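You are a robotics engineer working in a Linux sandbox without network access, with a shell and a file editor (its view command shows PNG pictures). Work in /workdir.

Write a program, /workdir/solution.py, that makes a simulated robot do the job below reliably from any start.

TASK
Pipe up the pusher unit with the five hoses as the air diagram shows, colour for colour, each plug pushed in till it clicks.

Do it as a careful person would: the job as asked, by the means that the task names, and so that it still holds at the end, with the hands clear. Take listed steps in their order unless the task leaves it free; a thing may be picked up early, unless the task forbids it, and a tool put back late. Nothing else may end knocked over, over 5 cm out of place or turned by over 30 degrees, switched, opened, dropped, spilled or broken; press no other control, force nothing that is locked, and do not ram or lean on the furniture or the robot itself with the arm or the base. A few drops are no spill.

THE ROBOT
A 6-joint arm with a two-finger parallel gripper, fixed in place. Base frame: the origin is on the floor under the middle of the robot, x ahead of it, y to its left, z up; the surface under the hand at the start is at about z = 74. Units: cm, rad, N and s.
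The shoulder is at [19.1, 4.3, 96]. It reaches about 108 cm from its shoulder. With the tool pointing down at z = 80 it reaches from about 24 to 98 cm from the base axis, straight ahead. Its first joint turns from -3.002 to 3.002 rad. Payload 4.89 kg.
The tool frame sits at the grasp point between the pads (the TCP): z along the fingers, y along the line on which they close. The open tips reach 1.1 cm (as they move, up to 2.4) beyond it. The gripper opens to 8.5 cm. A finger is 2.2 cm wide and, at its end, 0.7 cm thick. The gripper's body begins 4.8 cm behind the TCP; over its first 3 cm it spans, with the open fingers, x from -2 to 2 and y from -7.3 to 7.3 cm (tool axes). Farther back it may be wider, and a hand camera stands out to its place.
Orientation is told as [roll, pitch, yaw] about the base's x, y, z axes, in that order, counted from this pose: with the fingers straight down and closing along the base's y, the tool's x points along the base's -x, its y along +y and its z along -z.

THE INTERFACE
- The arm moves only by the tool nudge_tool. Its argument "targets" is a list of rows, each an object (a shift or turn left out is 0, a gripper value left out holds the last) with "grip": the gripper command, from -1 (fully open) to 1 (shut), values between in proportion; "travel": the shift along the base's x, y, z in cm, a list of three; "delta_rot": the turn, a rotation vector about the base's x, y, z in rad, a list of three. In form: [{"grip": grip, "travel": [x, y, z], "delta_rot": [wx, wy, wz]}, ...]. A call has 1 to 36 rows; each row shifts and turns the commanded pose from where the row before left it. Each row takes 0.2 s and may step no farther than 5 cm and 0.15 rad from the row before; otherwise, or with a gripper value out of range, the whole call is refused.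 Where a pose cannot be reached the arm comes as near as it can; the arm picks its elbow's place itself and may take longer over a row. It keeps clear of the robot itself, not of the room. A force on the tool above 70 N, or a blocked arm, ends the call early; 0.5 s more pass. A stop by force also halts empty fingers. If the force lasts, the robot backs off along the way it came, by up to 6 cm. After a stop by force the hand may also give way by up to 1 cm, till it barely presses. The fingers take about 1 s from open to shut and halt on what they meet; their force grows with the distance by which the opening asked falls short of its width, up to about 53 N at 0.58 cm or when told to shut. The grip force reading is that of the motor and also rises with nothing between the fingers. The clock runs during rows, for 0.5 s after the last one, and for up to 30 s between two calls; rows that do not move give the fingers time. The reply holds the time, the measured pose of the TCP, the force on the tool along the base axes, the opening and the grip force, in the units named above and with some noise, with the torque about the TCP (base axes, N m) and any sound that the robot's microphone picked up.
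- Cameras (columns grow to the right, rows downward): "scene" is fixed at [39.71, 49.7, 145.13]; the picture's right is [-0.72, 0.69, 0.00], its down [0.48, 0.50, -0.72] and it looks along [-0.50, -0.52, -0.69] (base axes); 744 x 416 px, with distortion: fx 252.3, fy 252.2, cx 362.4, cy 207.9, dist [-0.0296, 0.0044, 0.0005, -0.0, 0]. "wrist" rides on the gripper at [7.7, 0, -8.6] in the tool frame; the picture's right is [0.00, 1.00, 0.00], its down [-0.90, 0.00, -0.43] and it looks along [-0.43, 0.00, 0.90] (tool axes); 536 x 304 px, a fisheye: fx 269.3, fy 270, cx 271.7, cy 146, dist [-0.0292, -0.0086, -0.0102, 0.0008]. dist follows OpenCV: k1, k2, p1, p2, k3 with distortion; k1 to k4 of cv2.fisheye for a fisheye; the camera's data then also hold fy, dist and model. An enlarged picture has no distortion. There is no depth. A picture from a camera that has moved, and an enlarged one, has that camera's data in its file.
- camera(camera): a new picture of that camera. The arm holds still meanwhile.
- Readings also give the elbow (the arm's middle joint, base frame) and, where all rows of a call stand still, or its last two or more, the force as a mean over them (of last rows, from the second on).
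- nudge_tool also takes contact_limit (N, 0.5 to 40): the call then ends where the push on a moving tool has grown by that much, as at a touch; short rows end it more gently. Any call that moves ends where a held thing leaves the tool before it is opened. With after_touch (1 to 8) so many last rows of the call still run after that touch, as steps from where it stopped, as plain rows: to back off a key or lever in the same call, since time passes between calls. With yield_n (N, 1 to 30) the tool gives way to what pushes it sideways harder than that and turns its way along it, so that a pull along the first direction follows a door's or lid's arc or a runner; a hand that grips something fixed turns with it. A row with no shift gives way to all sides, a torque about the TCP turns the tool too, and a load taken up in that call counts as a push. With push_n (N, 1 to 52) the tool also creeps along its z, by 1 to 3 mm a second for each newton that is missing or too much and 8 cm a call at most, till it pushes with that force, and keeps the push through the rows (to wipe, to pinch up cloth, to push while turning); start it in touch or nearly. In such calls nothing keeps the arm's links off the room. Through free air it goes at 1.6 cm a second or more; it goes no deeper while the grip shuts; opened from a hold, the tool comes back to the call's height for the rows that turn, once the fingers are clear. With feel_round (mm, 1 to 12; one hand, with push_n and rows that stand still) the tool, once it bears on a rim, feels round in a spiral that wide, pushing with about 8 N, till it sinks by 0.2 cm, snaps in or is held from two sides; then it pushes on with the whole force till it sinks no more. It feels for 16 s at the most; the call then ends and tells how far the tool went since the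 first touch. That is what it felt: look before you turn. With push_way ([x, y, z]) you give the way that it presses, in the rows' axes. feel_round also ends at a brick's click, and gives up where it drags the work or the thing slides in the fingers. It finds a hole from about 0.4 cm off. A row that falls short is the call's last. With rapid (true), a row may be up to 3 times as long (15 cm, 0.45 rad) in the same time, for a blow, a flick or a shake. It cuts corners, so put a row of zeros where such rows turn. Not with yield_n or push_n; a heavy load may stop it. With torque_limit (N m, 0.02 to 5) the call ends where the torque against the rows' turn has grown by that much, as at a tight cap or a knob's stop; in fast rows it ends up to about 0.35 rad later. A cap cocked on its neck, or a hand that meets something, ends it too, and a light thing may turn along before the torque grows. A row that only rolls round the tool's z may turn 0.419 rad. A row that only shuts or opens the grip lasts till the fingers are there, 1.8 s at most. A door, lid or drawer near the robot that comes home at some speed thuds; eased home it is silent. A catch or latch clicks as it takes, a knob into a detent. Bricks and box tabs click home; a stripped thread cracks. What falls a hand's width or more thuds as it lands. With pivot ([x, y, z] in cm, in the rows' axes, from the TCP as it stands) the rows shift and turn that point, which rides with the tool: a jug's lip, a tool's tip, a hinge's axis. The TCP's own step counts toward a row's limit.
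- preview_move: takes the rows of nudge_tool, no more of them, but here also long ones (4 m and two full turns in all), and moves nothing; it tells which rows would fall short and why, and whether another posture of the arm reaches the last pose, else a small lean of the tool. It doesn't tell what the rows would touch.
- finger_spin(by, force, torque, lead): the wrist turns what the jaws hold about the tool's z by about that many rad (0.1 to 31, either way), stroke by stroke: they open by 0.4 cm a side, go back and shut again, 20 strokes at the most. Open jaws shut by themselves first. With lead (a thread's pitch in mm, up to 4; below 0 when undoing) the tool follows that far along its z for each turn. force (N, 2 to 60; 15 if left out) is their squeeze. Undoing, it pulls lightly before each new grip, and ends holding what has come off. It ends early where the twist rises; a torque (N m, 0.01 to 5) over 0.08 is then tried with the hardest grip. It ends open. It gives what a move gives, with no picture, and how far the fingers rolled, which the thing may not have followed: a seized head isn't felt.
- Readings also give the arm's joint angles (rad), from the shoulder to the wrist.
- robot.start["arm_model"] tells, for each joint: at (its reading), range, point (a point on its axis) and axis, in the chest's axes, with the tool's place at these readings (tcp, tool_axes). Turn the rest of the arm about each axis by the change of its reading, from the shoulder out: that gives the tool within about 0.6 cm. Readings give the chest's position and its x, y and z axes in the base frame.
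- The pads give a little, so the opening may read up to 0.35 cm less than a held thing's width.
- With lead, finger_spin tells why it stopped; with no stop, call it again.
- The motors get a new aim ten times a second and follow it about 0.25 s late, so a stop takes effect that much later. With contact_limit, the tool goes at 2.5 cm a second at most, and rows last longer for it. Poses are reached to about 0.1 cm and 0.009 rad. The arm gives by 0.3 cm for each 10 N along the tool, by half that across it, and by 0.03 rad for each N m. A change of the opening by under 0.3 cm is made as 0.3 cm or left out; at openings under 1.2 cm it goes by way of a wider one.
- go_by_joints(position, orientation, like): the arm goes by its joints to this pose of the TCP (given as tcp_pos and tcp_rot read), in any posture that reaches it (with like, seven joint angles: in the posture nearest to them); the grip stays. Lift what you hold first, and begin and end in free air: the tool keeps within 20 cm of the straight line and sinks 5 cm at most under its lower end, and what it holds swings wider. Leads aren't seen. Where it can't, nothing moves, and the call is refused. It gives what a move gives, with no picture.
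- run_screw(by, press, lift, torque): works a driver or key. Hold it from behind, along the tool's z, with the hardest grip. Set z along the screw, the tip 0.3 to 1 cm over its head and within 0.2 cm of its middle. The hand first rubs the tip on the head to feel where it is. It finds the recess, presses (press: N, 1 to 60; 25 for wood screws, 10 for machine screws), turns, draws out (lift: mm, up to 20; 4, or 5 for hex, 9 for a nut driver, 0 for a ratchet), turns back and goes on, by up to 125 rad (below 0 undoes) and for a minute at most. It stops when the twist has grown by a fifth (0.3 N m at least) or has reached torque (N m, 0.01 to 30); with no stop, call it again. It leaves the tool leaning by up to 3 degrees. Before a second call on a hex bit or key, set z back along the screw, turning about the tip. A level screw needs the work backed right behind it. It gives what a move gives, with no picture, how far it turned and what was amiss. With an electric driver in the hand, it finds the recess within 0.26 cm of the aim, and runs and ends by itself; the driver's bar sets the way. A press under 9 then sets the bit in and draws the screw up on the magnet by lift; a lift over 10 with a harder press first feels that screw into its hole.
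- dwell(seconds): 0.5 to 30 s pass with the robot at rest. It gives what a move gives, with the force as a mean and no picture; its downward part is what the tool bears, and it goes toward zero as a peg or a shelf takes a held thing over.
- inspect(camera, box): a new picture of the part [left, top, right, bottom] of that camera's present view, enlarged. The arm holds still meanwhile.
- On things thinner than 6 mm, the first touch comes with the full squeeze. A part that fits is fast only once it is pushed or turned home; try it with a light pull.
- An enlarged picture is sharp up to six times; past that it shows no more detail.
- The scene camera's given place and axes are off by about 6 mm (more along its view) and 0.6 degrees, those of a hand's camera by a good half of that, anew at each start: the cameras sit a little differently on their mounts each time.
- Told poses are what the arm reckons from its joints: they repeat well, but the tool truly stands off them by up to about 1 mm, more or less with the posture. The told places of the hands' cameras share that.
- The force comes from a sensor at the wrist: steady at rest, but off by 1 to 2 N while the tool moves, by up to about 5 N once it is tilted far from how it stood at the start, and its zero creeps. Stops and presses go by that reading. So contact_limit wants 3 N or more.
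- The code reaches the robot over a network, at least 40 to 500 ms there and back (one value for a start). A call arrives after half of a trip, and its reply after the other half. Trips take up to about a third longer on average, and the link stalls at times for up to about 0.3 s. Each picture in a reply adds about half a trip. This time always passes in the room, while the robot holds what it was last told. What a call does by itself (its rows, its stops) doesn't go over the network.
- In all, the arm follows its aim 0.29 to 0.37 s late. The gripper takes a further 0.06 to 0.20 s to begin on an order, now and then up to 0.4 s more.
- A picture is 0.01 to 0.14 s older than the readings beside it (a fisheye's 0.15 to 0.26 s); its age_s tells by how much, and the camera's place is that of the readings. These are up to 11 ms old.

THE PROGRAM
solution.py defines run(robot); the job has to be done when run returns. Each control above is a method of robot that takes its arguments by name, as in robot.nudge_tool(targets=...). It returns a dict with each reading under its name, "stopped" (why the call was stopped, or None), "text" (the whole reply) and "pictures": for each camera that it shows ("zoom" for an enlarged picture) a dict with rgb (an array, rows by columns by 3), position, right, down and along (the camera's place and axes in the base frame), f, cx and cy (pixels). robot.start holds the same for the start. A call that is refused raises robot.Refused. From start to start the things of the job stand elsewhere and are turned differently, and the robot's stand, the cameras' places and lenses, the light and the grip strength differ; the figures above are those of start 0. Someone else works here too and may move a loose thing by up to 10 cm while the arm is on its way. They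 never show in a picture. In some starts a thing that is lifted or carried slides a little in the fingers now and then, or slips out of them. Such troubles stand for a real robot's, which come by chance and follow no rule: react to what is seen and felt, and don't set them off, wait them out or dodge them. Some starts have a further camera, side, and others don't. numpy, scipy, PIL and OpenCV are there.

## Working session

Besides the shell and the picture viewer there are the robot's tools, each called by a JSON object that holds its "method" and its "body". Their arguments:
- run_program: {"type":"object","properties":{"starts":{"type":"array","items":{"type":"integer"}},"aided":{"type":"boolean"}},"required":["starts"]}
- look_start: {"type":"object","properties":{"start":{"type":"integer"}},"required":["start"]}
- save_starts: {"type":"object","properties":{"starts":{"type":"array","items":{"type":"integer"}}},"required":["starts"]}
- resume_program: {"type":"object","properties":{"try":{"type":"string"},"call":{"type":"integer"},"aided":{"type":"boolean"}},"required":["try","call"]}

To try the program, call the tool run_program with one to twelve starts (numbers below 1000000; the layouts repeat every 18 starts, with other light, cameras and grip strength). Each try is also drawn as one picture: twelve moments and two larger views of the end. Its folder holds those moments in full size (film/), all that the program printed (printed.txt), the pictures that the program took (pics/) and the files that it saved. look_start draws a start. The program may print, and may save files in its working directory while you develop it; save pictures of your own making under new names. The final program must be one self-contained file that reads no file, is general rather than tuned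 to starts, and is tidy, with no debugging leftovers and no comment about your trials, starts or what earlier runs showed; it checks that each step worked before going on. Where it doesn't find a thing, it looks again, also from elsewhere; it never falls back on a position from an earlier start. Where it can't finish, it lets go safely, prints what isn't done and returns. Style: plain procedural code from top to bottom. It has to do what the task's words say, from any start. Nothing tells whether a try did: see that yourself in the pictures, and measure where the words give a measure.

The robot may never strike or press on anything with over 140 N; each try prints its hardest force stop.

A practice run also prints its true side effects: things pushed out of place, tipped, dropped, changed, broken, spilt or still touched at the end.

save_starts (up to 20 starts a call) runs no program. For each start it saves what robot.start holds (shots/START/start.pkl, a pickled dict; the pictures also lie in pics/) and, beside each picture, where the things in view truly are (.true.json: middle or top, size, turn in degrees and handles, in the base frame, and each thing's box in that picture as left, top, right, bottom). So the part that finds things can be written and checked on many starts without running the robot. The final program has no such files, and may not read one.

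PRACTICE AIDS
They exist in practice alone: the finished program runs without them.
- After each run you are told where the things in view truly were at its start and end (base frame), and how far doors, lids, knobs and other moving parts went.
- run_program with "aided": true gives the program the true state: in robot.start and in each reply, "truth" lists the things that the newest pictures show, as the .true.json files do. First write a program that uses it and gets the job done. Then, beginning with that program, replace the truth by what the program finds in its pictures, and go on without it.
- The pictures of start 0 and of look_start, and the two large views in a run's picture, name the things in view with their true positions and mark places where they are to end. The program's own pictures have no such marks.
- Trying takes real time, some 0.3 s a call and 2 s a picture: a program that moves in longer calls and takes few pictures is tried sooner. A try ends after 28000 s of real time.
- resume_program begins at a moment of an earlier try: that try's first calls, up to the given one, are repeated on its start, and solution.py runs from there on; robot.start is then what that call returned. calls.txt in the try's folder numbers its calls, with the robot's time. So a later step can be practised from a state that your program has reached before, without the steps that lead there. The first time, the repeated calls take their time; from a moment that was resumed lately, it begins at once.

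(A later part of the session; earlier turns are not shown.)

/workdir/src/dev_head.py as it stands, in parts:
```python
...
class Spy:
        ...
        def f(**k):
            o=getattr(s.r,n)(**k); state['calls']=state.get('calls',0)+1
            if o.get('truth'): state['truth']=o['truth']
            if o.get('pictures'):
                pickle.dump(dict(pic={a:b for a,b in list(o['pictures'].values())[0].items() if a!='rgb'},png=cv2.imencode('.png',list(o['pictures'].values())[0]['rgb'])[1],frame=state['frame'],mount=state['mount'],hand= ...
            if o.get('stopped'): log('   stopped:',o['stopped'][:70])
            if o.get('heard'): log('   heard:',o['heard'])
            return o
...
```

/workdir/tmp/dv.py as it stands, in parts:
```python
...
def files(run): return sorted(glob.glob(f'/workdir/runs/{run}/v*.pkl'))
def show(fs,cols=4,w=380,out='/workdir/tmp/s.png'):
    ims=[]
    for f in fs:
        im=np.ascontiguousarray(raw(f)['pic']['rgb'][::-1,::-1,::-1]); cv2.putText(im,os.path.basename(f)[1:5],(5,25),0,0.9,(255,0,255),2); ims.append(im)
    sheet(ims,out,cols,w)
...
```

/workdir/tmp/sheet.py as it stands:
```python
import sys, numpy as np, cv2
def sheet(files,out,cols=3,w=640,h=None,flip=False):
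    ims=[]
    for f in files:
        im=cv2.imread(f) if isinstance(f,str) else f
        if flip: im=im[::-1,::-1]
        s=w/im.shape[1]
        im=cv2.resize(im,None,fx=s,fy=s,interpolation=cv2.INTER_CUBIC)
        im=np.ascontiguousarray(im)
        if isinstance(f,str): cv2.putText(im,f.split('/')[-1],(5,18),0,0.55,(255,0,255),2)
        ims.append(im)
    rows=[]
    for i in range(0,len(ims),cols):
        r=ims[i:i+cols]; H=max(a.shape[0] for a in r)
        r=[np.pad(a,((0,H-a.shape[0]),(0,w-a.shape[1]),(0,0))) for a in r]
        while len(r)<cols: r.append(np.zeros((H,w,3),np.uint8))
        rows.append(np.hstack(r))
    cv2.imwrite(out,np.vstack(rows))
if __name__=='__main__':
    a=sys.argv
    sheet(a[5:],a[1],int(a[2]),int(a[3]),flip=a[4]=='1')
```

```bash
cd /workdir
sed -n '/^\[27[0-9] .*free/,/^\[31[0-9] .*close/p' runs/012_start8/log.txt | grep -aE 'free|close|SHIFT|third|NEXT' | cut -c1-190; echo ...; sed -n '/^\[56[0-9] .*free/,/^\[596 /p' runs/012_start8/log.txt | cut -c1-190 | head -14; echo; sed -n '/^\[42[0-9] .*free/,/^\[47[0-9] .*close/p' runs/012_start9/log.txt | cut -c1-210 | head -22; grep -a -A1 'slid' runs/012_start1/log.txt runs/012_start8/log.txt -h | cut -c1-150
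```

```text
[277 391s]   free end [([-31.0, -2.9, 1.0, -3.1], np.float64(1.01))] trace [-34.3, -3.9] 0.87 [[-1.1, 1.61, 4.43], [-31.31, -1.48, -6.17]]
[277 391s] NEXT green port 8 side -1 tries 0
[281 397s] close green [-31.28, -1.48, -6.19, -0.01, 0.92, -3.02] clutter [0.0, 0.0] [0.0, 0.0] [[-1.1, 1.61, 4.43], [-31.31, -1.48, -6.17]]
[283 400s] SHIFT green [-24.438, -0.443, 2.55, 0.0, 0.0, 0.121] to [-18.38, -12.131, 3.0, 0.0, 0.0, 0.846]
[294 421s]   free end [([-26.5, -16.7, 0.5, -2.2], np.float64(1.25))] trace [-26.8, -17.5] 0.94 [[-1.1, 1.61, 4.43], [-26.48, -16.69, -0.67]]
[294 421s] NEXT green port 8 side -1 tries 0
[298 426s] close green [-26.42, -16.71, -0.54, 0.15, 0.32, -2.19] clutter [0.0, 0.19] [0.0, 0.0] [[-1.1, 1.61, 4.43], [-26.48, -16.69, -0.67]]
[300 429s] SHIFT green [-22.798, -11.658, 2.55, 0.0, 0.0, 1.035] to [-19.539, -14.952, 3.0, 0.0, 0.0, 1.251]
[311 450s]   free end [([-22.2, -19.9, 0.1, -1.9], np.float64(1.2))] trace [-22.8, -20.5] 0.94 [[-1.1, 1.61, 4.43], [-22.17, -19.89, 0.73]]
[311 450s] NEXT green port 8 side -1 tries 0
[315 456s] close green [-22.17, -19.86, 0.75, 0.2, -0.01, -1.9] clutter [0.0, 0.0] [0.0, 0.0] [[-1.1, 1.61, 4.43], [-22.17, -19.89, 0.73]]
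...

[428 591s]   free end [([-5.4, -2.4, -0.2, 2.1], np.float64(1.0)), ([-2.1, -9.0, -0.2, -2.6], np.float64(0.44))] trace [-4.8, -3.2] 0.87 [[-1.09, 22.2, 4.46], [-5.17, -2.59, 0.76]]
[428 591s] NEXT black port 3 side -1 tries 0
[430 594s] SETBACK there is no room for the hand at the black hose
[432 598s]   free end [([-5.4, -2.4, -0.2, 2.0], np.float64(0.89)), ([-1.8, -8.8, -0.4, -2.6], np.float64(0.44))] trace [-4.9, -3.1] 0.87 [[-1.09, 22.2, 4.46], [-5.17, -2.59, 0.76]]
[432 598s] NEXT black port 3 side -1 tries 1
[434 602s] SETBACK there is no room for the hand at the black hose
[436 605s]   free end [([-5.4, -2.4, -0.1, 2.0], np.float64(0.78)), ([-2.2, -9.0, -0.2, -2.6], np.float64(0.42))] trace [-4.8, -3.2] 0.87 [[-1.09, 22.2, 4.46], [-5.17, -2.59, 0.76]]
[436 605s] NEXT black port 3 side -1 tries 2
[438 608s] SETBACK there is no room for the hand at the black hose
[440 612s]   free end [([-5.4, -2.4, -0.1, 2.0], np.float64(0.7)), ([-2.3, -9.0, -0.2, -2.6], np.float64(0.44))] trace [-4.8, -3.2] 0.87 [[-1.09, 22.2, 4.46], [-5.17, -2.59, 0.76]]
[440 612s] NEXT black port 3 side -1 tries 3
[442 616s] SETBACK there is no room for the hand at the black hose
[444 619s]   free end [([-5.4, -2.4, -0.1, 2.0], np.float64(0.58)), ([-2.2, -8.9, -0.3, -2.6], np.float64(0.42))] trace [-4.8, -3.1] 0.87 [[-1.09, 22.2, 4.46], [-5.17, -2.59, 0.76]]
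[446 622s]   free end [([-5.4, -2.4, -0.1, 2.0], np.float64(0.58)), ([-2.2, -8.9, -0.3, -2.6], np.float64(0.42))] trace [-4.7, -3.3] 0.88 [[-1.09, 22.2, 4.46], [-5.17, -2.59, 0.76]]
[448 626s]   free end [([-5.4, -2.5, -0.3, 2.1], np.float64(0.71)), ([-4.4, -6.7, 0.4, -1.0], np.float64(0.49)), ([-3.6, 42.4, 0.1, 0.7], np.float64(0.47))] trace [-5.2, -3.6] 0.94 [[-1.09, 22.2, 4.46], [-5.17,
[448 626s] NEXT black port 3 side -1 tries 4
[450 630s] SETBACK there is no room for the hand at the black hose
[452 634s]   free end [([-5.4, -2.4, -0.1, 2.0], np.float64(0.49)), ([-1.8, -8.7, -0.4, -2.6], np.float64(0.44))] trace [-4.9, -3.1] 0.87 [[-1.09, 22.2, 4.46], [-5.17, -2.59, 0.76]]
[454 637s]   free end [([-5.4, -2.4, -0.1, 2.0], np.float64(0.49)), ([-1.8, -8.7, -0.4, -2.6], np.float64(0.44))] trace [-4.7, -3.3] 0.9 [[-1.09, 22.2, 4.46], [-5.17, -2.59, 0.76]]
[456 641s]   free end [([-5.4, -2.4, -0.1, 2.0], np.float64(0.49)), ([-1.8, -8.7, -0.4, -2.6], np.float64(0.44)), ([-3.8, 39.9, 0.4, 0.1], np.float64(0.42))] trace [-4.8, -3.3] 0.94 [[-1.09, 22.2, 4.46], [-5.17
[456 641s] NEXT black port 3 side -1 tries 5
[458 645s] SHIFT black [-8.276, 8.403, 2.55, 0.0, 0.0, 1.68] to [-16.743, 13.249, 3.0, 0.0, 0.0, 0.967]
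[141 212s] slid? [0.615, -0.009, -1.781, 0.264, 0.011, 0.0] 0.016
[141 212s] held [1.558, -0.064, -1.741, 0.197, -0.015, -0.009] 0.524 expected [0.376, 0.0, -1.796, 0.0, -0.003, -0.0]
--
[333 481s] slid? [0.692, 0.006, -1.857, 0.268, -0.008, 0.0] 0.028
[333 481s] held [1.575, 0.005, -1.861, 0.264, 0.01, -0.0] 0.176 expected [0.502, 0.0, -1.875, 0.0, -0.003, 0.0]
--
[209 299s] slid? [0.669, -0.034, -1.801, -0.01, -0.009, 0.0] 0.167
[209 299s] held [1.303, 0.025, -1.755, 0.008, -0.005, 0.001] 0.889 expected [0.495, 0.0, -1.811, 0.0, -0.001, 0.0]
```

```bash
cd /workdir; python3 - <<'E'
import sys; sys.path.insert(0,'/workdir/tmp')
from dv import *
def near(run,ns):
    fs=files(run); return [min(fs,key=lambda f:abs(int(f[-8:-4])-n)) for n in ns]
show(near('012_start8',(277,283,571,209))+near('012_start9',(428,430,458))+near('012_start1',(141,333,110))+near('012_start9',(517,))+near('012_start8',(665,)),4,380)
E
```

```text
(no output)
```

View /workdir/tmp/s.png

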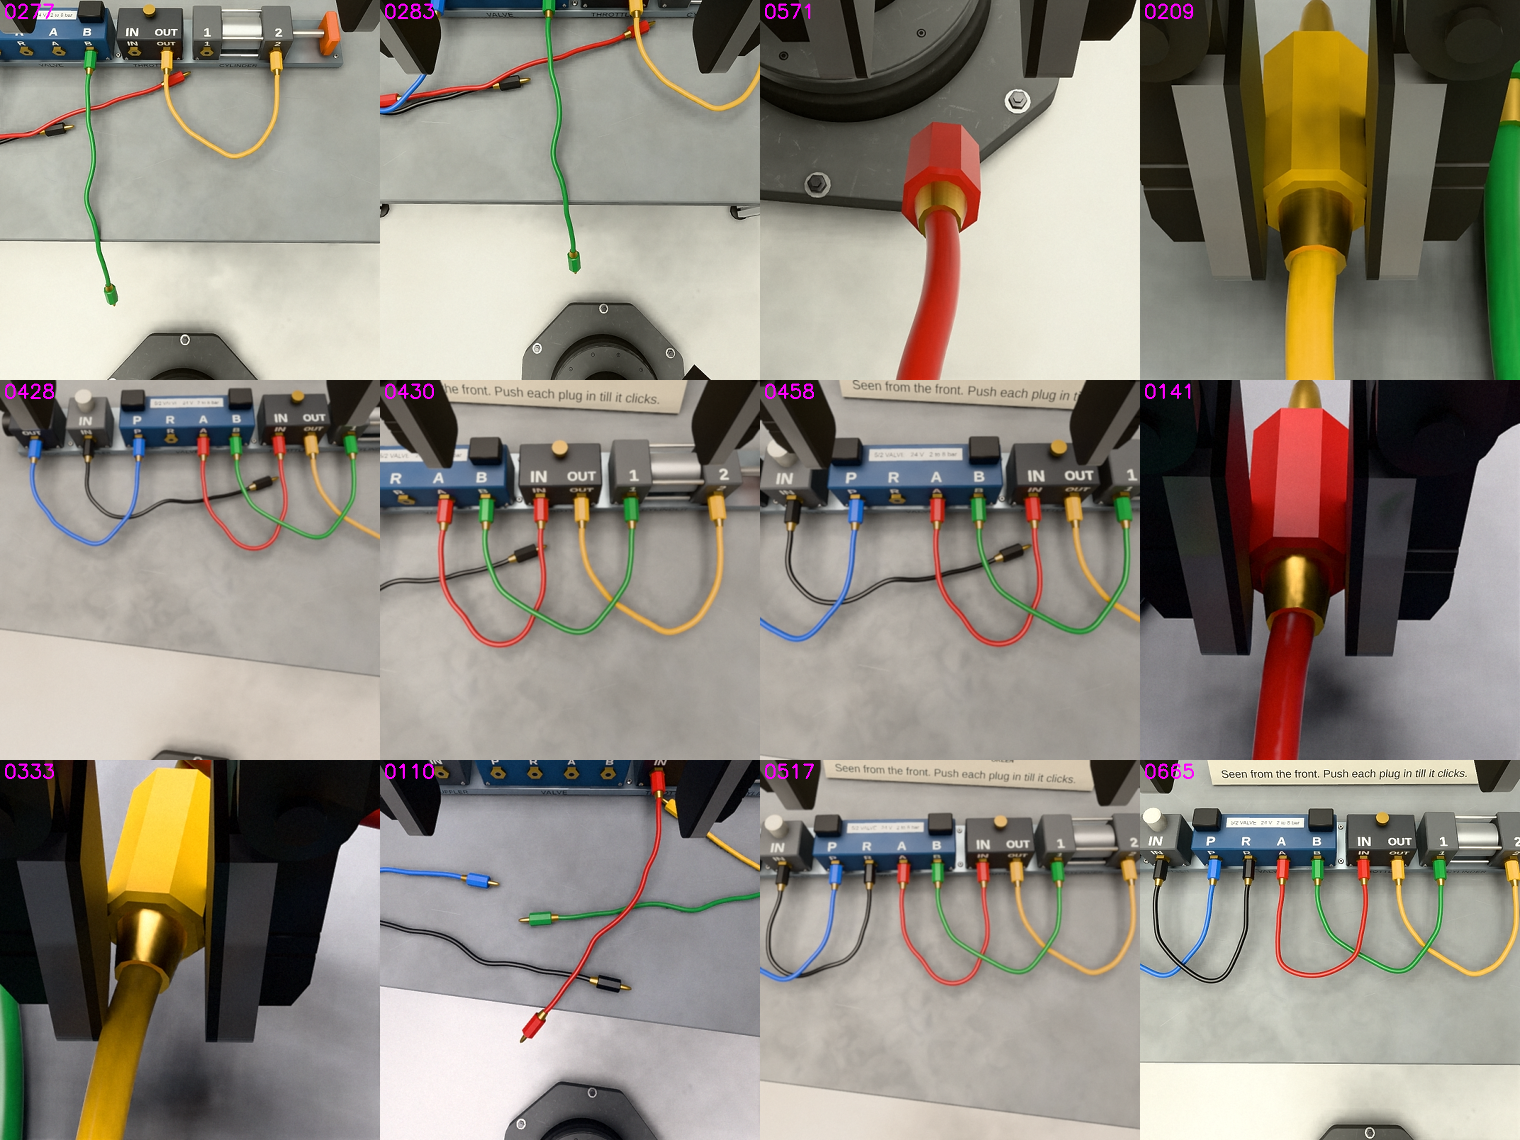

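```bash
cd /workdir && ls && cat build.sh && wc -l src/*.py && cat src/a_base.py src/b_unit.py
```

```text
__pycache__
build.sh
pics
runs
shots
solution.py
src
start0
tmp
#!/bin/bash
cd /workdir/src
if [ "$1" = final ]; then cat [a-e]_*.py | grep -v '# DEV$' > ../solution.py
else (cat [a-e]_*.py; cat dev_head.py; echo; echo 'def _quiet(): pass') > ../solution.py; fi
python3 -m pyflakes ../solution.py 2>/dev/null; python3 -m py_compile ../solution.py && wc -l ../solution.py
  320 src/a_base.py
  169 src/b_unit.py
  293 src/c_plugs.py
  334 src/d_act.py
   24 src/dev_head.py
  155 src/e_main.py
   13 src/t1.py
 1308 total
"""Pipe up the pusher unit: read the air diagram and click each hose's plugs into their ports.

Lengths are in cm, angles in rad. A pose is [x, y, z, roll, pitch, yaw]. Once the unit is found,
poses are in its frame: x into the ports (their faces are at x = 0), y to the left along the unit,
z up from the bench. A plug's x runs toward its stem; the hand's x runs away from its camera.
"""
from collections import Counter
from itertools import islice, product

import cv2
import numpy as np
from scipy.optimize import least_squares
from scipy.spatial.transform import Rotation

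COLOURS = ("blue", "black", "red", "green", "yellow")
BENCH_Z = 74.0

# The unit: its ports from left to right, as in the diagram.
PORT_NAMES = ("regulator OUT", "muffler IN", "valve P", "valve R", "valve A", "valve B",
              "throttle IN", "throttle OUT", "cylinder 1", "cylinder 2")
PORT_Y = np.array([29.7, 22.2, 15.2, 10.7, 6.2, 1.7, -4.3, -8.8, -14.3, -23.8])
PORT_Z = 4.5
PORTS = np.column_stack([np.zeros(10), PORT_Y, np.full(10, PORT_Z)])
HEX_RADIUS, RING_RADIUS = 0.95, 0.42

# A plug: (x, radius) outlines of its brass stem, octagonal body and brass ferrule.
STEM = ((1.05, 0.3), (1.6, 0.285), (2.05, 0.22), (2.35, 0.09))
BODY = ((-1.55, 0.7), (-1.43, 0.8), (0.93, 0.8), (1.05, 0.7))
FERRULE = ((-2.35, 0.4), (-1.55, 0.5))
TIP_X, SEATED_X, PLUG_WIDTH = 2.35, -1.08, 1.48
TUBE_WIDTH, TUBE_LENGTH = 0.6, 29.0
LOOP_X = -15.5  # a fitted hose stands out from the unit this far

# The hand: where a held plug's middle lies from the TCP, and the camera's place and tilt.
HOLD = np.array([0.45, 0.0, -1.8])
CAMERA = np.array([-7.7, 0.0, 8.6])
FULL_OPENING, GRASP_OPENING, TUBE_OPENING, RELEASE_OPENING = 8.5, 2.2, 1.5, 2.5
CARRY_Z, WAIT_X = 6.6, -4.0  # a carried plug clears those that are home, and waits in front of its port
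GIVE = 0.03  # cm for each N across the tool

# The arm: its first joint's place, the wrist's offset from it and height over the TCP, the last joint's range.
FIRST_JOINT, ARM_OFFSET, WRIST_HEIGHT, WRIST_RANGE = np.array([6.0, 0.0, 0.0]), 13.35, 24.2, 2.98

MOST_ATTEMPTS = 60

state = {}


class Setback(Exception):
    """A step did not work out; the hand is to let go and look again."""


# ---------------------------------------------------------------- poses

def rotation(pose):
    return Rotation.from_euler("xyz", pose[3:]).as_matrix()


def place(pose, points):
    """Points given in the frame of pose, in the frame that pose is given in."""
    return np.asarray(points, float) @ rotation(pose).T + pose[:3]


def make_pose(position, matrix):
    return np.r_[position, Rotation.from_matrix(matrix).as_euler("xyz")]


def compose(outer, inner):
    return make_pose(place(outer, inner[:3]), rotation(outer) @ rotation(inner))


def invert(pose):
    return make_pose(-rotation(pose).T @ pose[:3], rotation(pose).T)


def wrap(angle):
    return (angle + np.pi) % (2 * np.pi) - np.pi


# ---------------------------------------------------------------- moving

def hand_pose():
    """The measured pose of the hand; its yaw counts on past half a turn, as the wrist does."""
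    reading = state["reading"]
    pose = compose(invert(state["frame"]), np.r_[reading["tcp_pos"], reading["tcp_rot"]])
    joints = reading["joint angles"]
    wound = joints[0] - joints[-1] - state["frame"][5]
    pose[5] = wound + wrap(pose[5] - wound)
    return pose


def force():
    reading = state["reading"]
    return np.array(reading.get("mean force", reading["contact_force"])) @ rotation(state["frame"])


def send(rows, **options):
    """Run rows of nudge_tool; tells whether they ran to their end."""
    for first in range(0, len(rows), 36):
        state["reading"] = state["robot"].nudge_tool(targets=rows[first:first + 36], **options)
        state["heard"] += str(state["reading"].get("heard", ""))
        if state["reading"]["stopped"]:
            return False
    return True


def rows_between(start, end, step, turn_step=0.13):
    change = end - start
    count = int(np.ceil(max(np.linalg.norm(change[:3]) / step, np.abs(change[3:]).sum() / turn_step, 1)))
    to_base = rotation(state["frame"])
    rows = []
    for k in range(count):
        turn = rotation(start + change * (k + 1) / count) @ rotation(start + change * k / count).T
        rows.append({"travel": (to_base @ change[:3] / count).tolist(),
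                     "delta_rot": (to_base @ Rotation.from_matrix(turn).as_rotvec()).tolist()})
    return rows


def still(count):
    return [{"travel": [0.0, 0.0, 0.0]} for _ in range(count)]


def grip_value(opening):
    return float(np.clip(1 - 2 * opening / FULL_OPENING, -1, 1))


def move(*poses, step=4.0, opening=None, settle=0, **options):
    """Go through the poses in straight lines; tells whether nothing stopped the hand."""
    rows, start = [], hand_pose()
    for pose in poses:
        rows += rows_between(start, np.asarray(pose, float), step)
        start = np.asarray(pose, float)
    if opening is not None:
        rows[0]["grip"] = grip_value(opening)
    return send(rows + still(settle), **options)


def in_reach(*poses):
    """Whether the arm could go through these poses."""
    way = [hand_pose(), *poses]
    rows = [row for start, end in zip(way, way[1:]) for row in rows_between(start, end, 15, 0.4)]
    return "would fall short" not in state["robot"].preview_move(targets=rows)


def shift(travel, step=4.0, settle=0, **options):
    return move(hand_pose() + np.r_[travel, 0, 0, 0], step=step, settle=settle, **options)


def move_exactly(pose, point=(0, 0, 0), within=0.06):
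    """Repeat a short move till a point of the hand stands where the pose puts it."""
    for _ in range(4):
        if not move(pose, step=1.5, settle=2):
            return False
        if np.linalg.norm(place(hand_pose(), point) - place(pose, point)) < within:
            return True
    return np.linalg.norm(place(hand_pose(), point) - place(pose, point)) < 0.3


def set_opening(opening):
    send([{"grip": grip_value(opening)}])


def travel_to(pose, clear_z, **options):
    """Rise to clear_z, cross over and come down to the pose."""
    here, pose = hand_pose(), np.asarray(pose, float)
    way = [np.r_[end[:2], clear_z, end[3:]] for end in (here, pose) if end[2] < clear_z - 0.2]
    if not move(*way, pose, **options):
        raise Setback("the hand was stopped on its way")


# ---------------------------------------------------------------- pictures

def colour_maps(rgb, plug_px):
    """How much each pixel looks like each hose colour (about 0 to 1); yellow covers brass too."""
    image = cv2.GaussianBlur(rgb.astype(np.float32), (0, 0), 0.8)
    top, bottom = image.max(2), image.min(2)
    grey = (top - bottom < 0.25 * top) & (top > 60) & (top < 250)
    if grey.sum() > 500:
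        cast = np.median(image[grey] / image[grey].mean(1, keepdims=True), axis=0)
        image = image / cast
    r, g, b = cv2.split(image)
    scale = 0.5 * (image.max(2) + 25)
    maps = {"yellow": np.minimum(r - b, 1.6 * (g - b)) / scale,
            "red": (r - g - np.maximum(g - b, 0)) / scale,
            "green": 1.4 * (g - np.maximum(r, b)) / scale,
            "blue": (b - r - 2 * np.maximum(g - b, 0)) / scale}
    maps = {name: np.maximum(values, 0) for name, values in maps.items()}
    value = image.max(2)
    size = 2 * int(1.3 * plug_px) + 1
    around = cv2.morphologyEx(cv2.blur(value, (3, 3)), cv2.MORPH_CLOSE, np.ones((size, size), np.uint8))
    coloured = np.clip(2 * np.max(list(maps.values()), axis=0) - 0.8, 0, 1)
    dark = np.clip((0.75 - value / (around + 1)) / 0.4, 0, 1.3)
    gleam = cv2.getStructuringElement(cv2.MORPH_ELLIPSE, (2 * int(0.3 * plug_px) + 1,) * 2)
    maps["black"] = cv2.morphologyEx(dark * (1 - coloured), cv2.MORPH_CLOSE, gleam) * (1 - coloured)
    return maps


def told_camera(picture):
    u, _, vt = np.linalg.svd(np.column_stack([picture["right"], picture["down"], picture["along"]]))
    return np.asarray(picture["position"], float), u @ vt


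def aim_view(view, mount, frame):
    """Put the view's camera where the mount's correction says, in the given frame."""
    position, axes = view["told"]
    to_frame = rotation(frame).T
    view["position"] = to_frame @ (position + axes @ mount[:3] - frame[:3])
    view["axes"] = to_frame @ axes @ rotation(mount)
    return view


def make_view(picture, distance):
    """A picture with its camera and colour maps, for things about that far away."""
    view = {"told": told_camera(picture), "rgb": picture["rgb"],
            "f": np.array([picture["f"], picture.get("fy", picture["f"])]),
            "centre": np.array([picture["cx"], picture["cy"]]),
            "fisheye": picture["dist"] if picture.get("model") == "fisheye" else None,
            "px_per_cm": picture["f"] / distance,
            "maps": colour_maps(picture["rgb"], picture["f"] * PLUG_WIDTH / distance)}
    return aim_view(view, state["mount"], state["frame"])


def project(view, points):
    local = (np.asarray(points, float) - view["position"]) @ view["axes"]
    if view["fisheye"] is None:
        flat = local[..., :2] / np.maximum(local[..., 2:], 1e-3)
    else:
        radius = np.linalg.norm(local[..., :2], axis=-1, keepdims=True) + 1e-9
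        angle = np.arctan2(radius, local[..., 2:])
        flat = local[..., :2] / radius * angle * np.polyval(np.r_[view["fisheye"][::-1], 1], angle ** 2)
    return flat * view["f"] + view["centre"]


def sample(image, pixels):
    """The image at an array of pixel positions; 0 outside it."""
    flat = pixels.reshape(-1, 2).astype(np.float32)
    padded = np.pad(flat, ((0, -len(flat) % 1024), (0, 0))).reshape(-1, 1024, 2)
    values = cv2.remap(image, padded, None, cv2.INTER_LINEAR)
    return values.reshape(-1, *image.shape[2:])[:len(flat)].reshape(pixels.shape[:-1] + image.shape[2:])


def level_grid(x_range, y_range, z, cell):
    x, y = np.meshgrid(np.arange(*x_range, cell), np.arange(*y_range, cell), indexing="ij")
    return np.stack([x, y, np.full_like(x, z)], axis=-1)


def wide_view(distance):
    return make_view(state["robot"].camera(camera="wrist")["pictures"]["wrist"], distance)


def zoom_view(target, span):
    """An enlarged wrist picture that spans about so many cm round the target."""
    hand, lens = hand_pose(), dict(state["lens"])
    lens["position"], lens["axes"] = place(hand, lens["position"]), rotation(hand) @ lens["axes"]
    distance = np.linalg.norm(target - lens["position"])
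    size = np.array(lens["rgb"].shape[1::-1])
    side = int(np.clip(lens["f"][0] * span / distance, 90, size.min()))
    corner = np.clip(project(lens, target) - side / 2, 0, size - side).astype(int)
    box = [int(v) for v in np.r_[corner, corner + side]]
    view = make_view(state["robot"].inspect(camera="wrist", box=box)["pictures"]["zoom"], distance)
    view["hand"] = hand
    return view


def pose_to_see(target, distance, slant, angles=(0, 0, 0)):
    """The hand's pose with the target that far from the camera, slant ahead of the fingers' way."""
    ahead = CAMERA + distance * np.array([np.sin(slant), 0, -np.cos(slant)])
    return np.r_[target - rotation(np.r_[0, 0, 0, angles]) @ ahead, angles]


# ---------------------------------------------------------------- fitting outlines to pictures

def find_edges(image, pixels, normals, reach):
    """Along each outward normal: how far off the image falls most steeply, and how clearly."""
    steps = np.arange(-reach - 2, reach + 2.01, 0.5)
    along = np.column_stack([-normals[:, 1], normals[:, 0]])
    line = pixels[:, None] + steps[:, None] * normals[:, None]
    profile = np.mean([sample(image, line + side * along[:, None]) for side in (-1.5, 0, 1.5)], axis=0)
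    fall = profile[:, :-6] - profile[:, 6:]
    offsets = steps[3:-3]
    best = np.argmax(fall * (1 - 0.4 * (offsets / reach) ** 2), axis=1)
    near = np.abs(offsets - offsets[best][:, None]) <= 2
    peak = fall[np.arange(len(best)), best]
    weights = near * np.maximum(fall - 0.5 * peak[:, None], 0) + 1e-9
    inside = np.all((pixels > 3) & (pixels < np.array(image.shape[::-1]) - 4), axis=1)
    return (weights * offsets).sum(1) / weights.sum(1), np.clip((peak - 0.08) / 0.25, 0, 1) * inside


def fit_outline(views, outline, pose, spread, reaches, prior=None):
    """Move the pose till the model's outline lies on the edges in all views.

    spread says how far each part of the pose may stray from the prior; reaches are the search
    widths in cm, pass by pass. Gives the pose and the share of the outline that found its edge.
    """
    prior = np.r_[pose if prior is None else prior, 0]
    spread = np.r_[spread, 1.0]
    fit = np.r_[pose, 0]  # the last value is how many pixels blur adds to every shape
    for reach in reaches:
        found = []
        for view in views:
            px_per_cm = view["f"][0] / np.linalg.norm(fit[:3] - view["position"])
            for colour, points, normals in outline(view, fit[:6]):
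                pixels = project(view, place(fit[:6], points))
                offsets, clear = find_edges(view["maps"][colour], pixels, normals, max(reach * px_per_cm, 2.5))
                found.append((view, points, normals, pixels + offsets[:, None] * normals, clear))
        clear = np.concatenate([item[4] for item in found])

        def misses(values):
            return np.concatenate([((project(v, place(values[:6], p)) - seen) * n).sum(1) + values[6]
                                   for v, p, n, seen, _ in found])

        tolerance = max(0.3 * reach * px_per_cm, 1.0)
        for _ in range(5):
            miss = misses(fit)
            slopes = np.column_stack([(misses(fit + 1e-4 * unit) - miss) / 1e-4 for unit in np.eye(7)])
            weights = 0.2 * clear / (1 + (miss / tolerance) ** 2) ** 2 / tolerance ** 2
            fit = fit - np.linalg.solve(slopes.T @ (weights[:, None] * slopes) + np.diag(spread ** -2),
                                        slopes.T @ (weights * miss) + (fit - prior) / spread ** 2)
    return fit[:6], float(np.mean((np.abs(misses(fit)) < 2) * (clear > 0.3)))


# ---------------------------------------------------------------- the unit and its diagram

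def port_outline(view, pose):
    """The rim of a port's bore, and those edges of its hexagon that no side face adjoins."""
    angles = np.arange(36) * np.pi / 18
    outward = np.column_stack([0 * angles, np.cos(angles), np.sin(angles)])
    points, ways = [RING_RADIUS * outward], [-outward]
    corners = HEX_RADIUS * outward[::6]
    for one, other, way in zip(corners, np.roll(corners, -1, axis=0), outward[3::6]):
        if (view["position"] - pose[:3]) @ way < 0:
            points.append(np.linspace(one, other, 10)[1:-1])
            ways.append(np.tile(way, (8, 1)))
    points, ways = np.concatenate(points), np.concatenate(ways)
    pixels = project(view, place(pose, points))
    along = project(view, place(pose, points + 0.01 * np.cross([1, 0, 0], ways))) - pixels
    normals = np.column_stack([-along[:, 1], along[:, 0]]) / np.linalg.norm(along, axis=1, keepdims=True)
    away = project(view, place(pose, points + 0.01 * ways)) - pixels
    return [("yellow", points, normals * np.sign((normals * away).sum(1, keepdims=True)))]


def measure_port(view, guess, search, depth_spread):
    """The middle of the port's face near the guess, or None."""
    cell = 0.04
    side = np.arange(-1.2 - search, 1.2 + search + cell / 2, cell)
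    y, z = np.meshgrid(side, side)
    grid = guess + np.stack([0 * y, y, z], axis=-1)
    face = sample(view["maps"]["yellow"], project(view, grid))
    rim = int(round(search / cell))
    y, z = np.abs(y[rim:-rim, rim:-rim]), np.abs(z[rim:-rim, rim:-rim])
    shape = (np.maximum(z, 0.866 * y + 0.5 * z) < 0.866 * HEX_RADIUS) & (np.hypot(y, z) > RING_RADIUS)
    _, match, _, (column, row) = cv2.minMaxLoc(cv2.matchTemplate(face, shape.astype(np.float32), cv2.TM_CCOEFF_NORMED))
    if match < 0.45:
        return None
    start = np.r_[guess + cell * np.array([0, column - rim, row - rim]), 0, 0, 0]
    pose, share = fit_outline([view], port_outline, start, [depth_spread, 1, 1, 1e-5, 1e-5, 1e-5], (0.25, 0.12, 0.06, 0.04))
    return pose[:3] if share > 0.55 else None


def spot_unit(view):
    """The unit's frame from the row of brass ports in a wide view from above, or None."""
    cell = 0.2
    x, y = view["position"][:2]
    grid = level_grid((x - 80, x + 80), (y - 80, y + 80), BENCH_Z + PORT_Z, cell)
    brass = sample(view["maps"]["yellow"], project(view, grid))
    blobs = cv2.GaussianBlur(brass, (0, 0), 0.65 / cell) - cv2.GaussianBlur(brass, (0, 0), 1.6 / cell)
    peaks = (blobs == cv2.dilate(blobs, np.ones((11, 11), np.uint8))) & (blobs > 0.06)
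    spots = (grid[peaks] @ [1, 1j, 0])[np.argsort(-blobs[peaks])[:90]]
    ports, camera = 1j * PORT_Y, x + 1j * y
    best = (0, None, None)
    for i, j in ((0, 5), (1, 6), (2, 7), (3, 8), (4, 9), (2, 5), (5, 8)):
        turns = (spots[None] - spots[:, None]) / (ports[j] - ports[i])
        for a, b in np.argwhere(np.abs(np.abs(turns) - 1) < 0.08):
            turn = turns[a, b]
            origin = spots[a] - turn * ports[i]
            gaps = np.abs((origin + turn * ports)[:, None] - spots).min(1)
            score = np.clip(1.5 - gaps / 0.7, 0, 1).sum()
            if score > best[0] and ((camera - origin) / turn).real < 0:
                best = (score, origin, turn)
    score, origin, turn = best
    if score < 6.3:
        return None
    eye = view["position"]
    middle = eye + (np.array([origin.real, origin.imag, BENCH_Z + PORT_Z]) - eye) / abs(turn)
    return np.r_[middle - [0, 0, PORT_Z], 0, 0, np.angle(turn)]


def search_unit():
    """Look round from above, beginning in the direction where the hand starts."""
    start = hand_pose()
    for radius in (52, 64):
        for swing in (0, -0.5, 0.5, -1.0, 1.0, -1.5, 1.5):
            bearing = np.arctan2(start[1], start[0]) + swing
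            while abs(bearing - np.arctan2(*hand_pose()[1::-1])) > 0.7:
                now = np.arctan2(*hand_pose()[1::-1])
                between = now + 0.5 * np.sign(bearing - now)
                move([radius * np.cos(between), radius * np.sin(between), BENCH_Z + 38, 0, 0, between])
            travel_to([radius * np.cos(bearing), radius * np.sin(bearing), BENCH_Z + 38, 0, -0.3, bearing],
                      BENCH_Z + 38, settle=2, opening=FULL_OPENING)
            frame = spot_unit(wide_view(55))
            if frame is not None:
                state["frame"] = frame
                if calibrate():
                    return
                travel_to([-25, 0, 38, 0, 0, 0], 20)
                state["frame"], state["mount"] = np.zeros(6), np.zeros(6)
    raise Setback("the pusher unit was not found")


def adjust(sightings):
    """The frame and the camera mount's correction that best explain all sightings of ports."""
    def misses(values):
        frame = np.r_[values[:3], 0, 0, values[3]]
        off = [(project(aim_view(view, values[4:], frame), PORTS[port]) - pixel) * scale
               for view, port, pixel, scale in sightings]
        return np.r_[np.concatenate(off) / 0.04, values[4:7] / [0.3, 0.3, 0.6], values[7:] / 0.006, (values[3] - rough[3]) / 0.03]

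    rough = np.r_[state["frame"][[0, 1, 2, 5]], state["mount"]]
    result = least_squares(misses, rough, loss="soft_l1", f_scale=2.0, x_scale="jac")
    state["frame"], state["mount"] = np.r_[result.x[:3], 0, 0, result.x[3]], result.x[4:]
    return 0.04 * np.median(np.abs(result.fun[:2 * len(sightings)]))


def calibrate():
    """Measure the ports from several sides: this fixes the unit's frame and the camera's mount."""
    sightings, miss = [], np.inf
    for y, distance, angles in ((2, 30, (0, -0.5, 0)), (-12, 25, (0, -0.4, 0.6)), (-19, 25, (0, -0.6, -0.2)),
                                (-2, 22, (0, -0.2, -0.7)), (9, 22, (0, -0.8, 0.1)), (12, 22, (0, -0.2, 0.7)),
                                (23, 25, (0, -0.4, 0.3)), (19, 25, (0, -0.4, -0.5))):
        target = np.array([0, y, PORT_Z])
        travel_to(pose_to_see(target, distance, 0.45, angles), 0, settle=2)
        view = zoom_view(target, 15)
        for port in np.flatnonzero(np.abs(PORT_Y - y) < 8):
            seen = measure_port(view, PORTS[port], 1.6, 0.5)
            if seen is not None:
                scale = np.linalg.norm(seen - view["position"]) / view["f"][0]
                sightings.append((view, port, project(view, seen), scale))
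        if len(sightings) < 2:
            return False
        miss = adjust(sightings)
    return len(sightings) >= 12 and miss < 0.1


def wiring_in(view):
    """The colour of the line at each port of the diagram, left to right, or None.

    Just under the row of ports, a cut across the sheet meets ten lines, two of each colour.
    """
    rgb = cv2.GaussianBlur(view["rgb"], (0, 0), 0.8)
    paper = cv2.morphologyEx(rgb.max(2), cv2.MORPH_CLOSE, np.ones((25, 25), np.uint8))
    strength = np.stack([view["maps"][colour] for colour in COLOURS])
    labels = np.where(strength.max(0) > 0.55, strength.argmax(0) + 1, 0).astype(np.uint8)
    labels[(labels == 0) & (rgb.min(2) < 0.35 * np.percentile(paper, 75))] = 6
    height, width = labels.shape
    votes = Counter()
    for degrees in range(-24, 25, 3):
        turn = cv2.getRotationMatrix2D((width / 2, height / 2), 180 + degrees, 1)
        for line in cv2.warpAffine(labels, turn, (width, height), flags=cv2.INTER_NEAREST):
            cuts = np.flatnonzero(np.diff(np.r_[0, line > 0, 0].astype(int))).reshape(-1, 2)
            runs = [(np.bincount(line[a:b]).argmax() - 1, b - a) for a, b in cuts if b - a >= 3]
            for first in range(len(runs) - 9):
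                colours, widths = zip(*runs[first:first + 10])
                if sorted(colours) == sorted(2 * list(range(5))) and max(widths) <= 2.2 * min(widths):
                    votes[tuple(COLOURS[k] for k in colours)] += 1
    ranked = votes.most_common(2) + [(None, 0)] * 2
    return ranked[0][0] if ranked[0][1] >= max(15, 3 * ranked[1][1]) else None


def ports_of(colour):
    """The colour's two ports, the left one first."""
    return [port for port, wired in enumerate(state["wiring"]) if wired == colour]


def free_ports(colour):
    return [port for port in ports_of(colour) if port not in state["home"]]


def read_diagram():
    """Look at the sheet behind the unit till two pictures agree on the wiring."""
    readings = Counter()
    for y, z, distance in ((0, 12, 50), (0, 14, 44), (10, 12, 50), (-10, 12, 50), (20, 14, 55), (-20, 14, 55), (0, 18, 60)):
        target = np.array([22.0, y, z])
        travel_to(pose_to_see(target, distance, 0.2, (0, -0.95, 0)), 0, settle=2)
        wiring = wiring_in(zoom_view(target, 46))
        readings[wiring] += 1
        if wiring and readings[wiring] == 2:
            return wiring
    raise Setback("the air diagram could not be read")
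```

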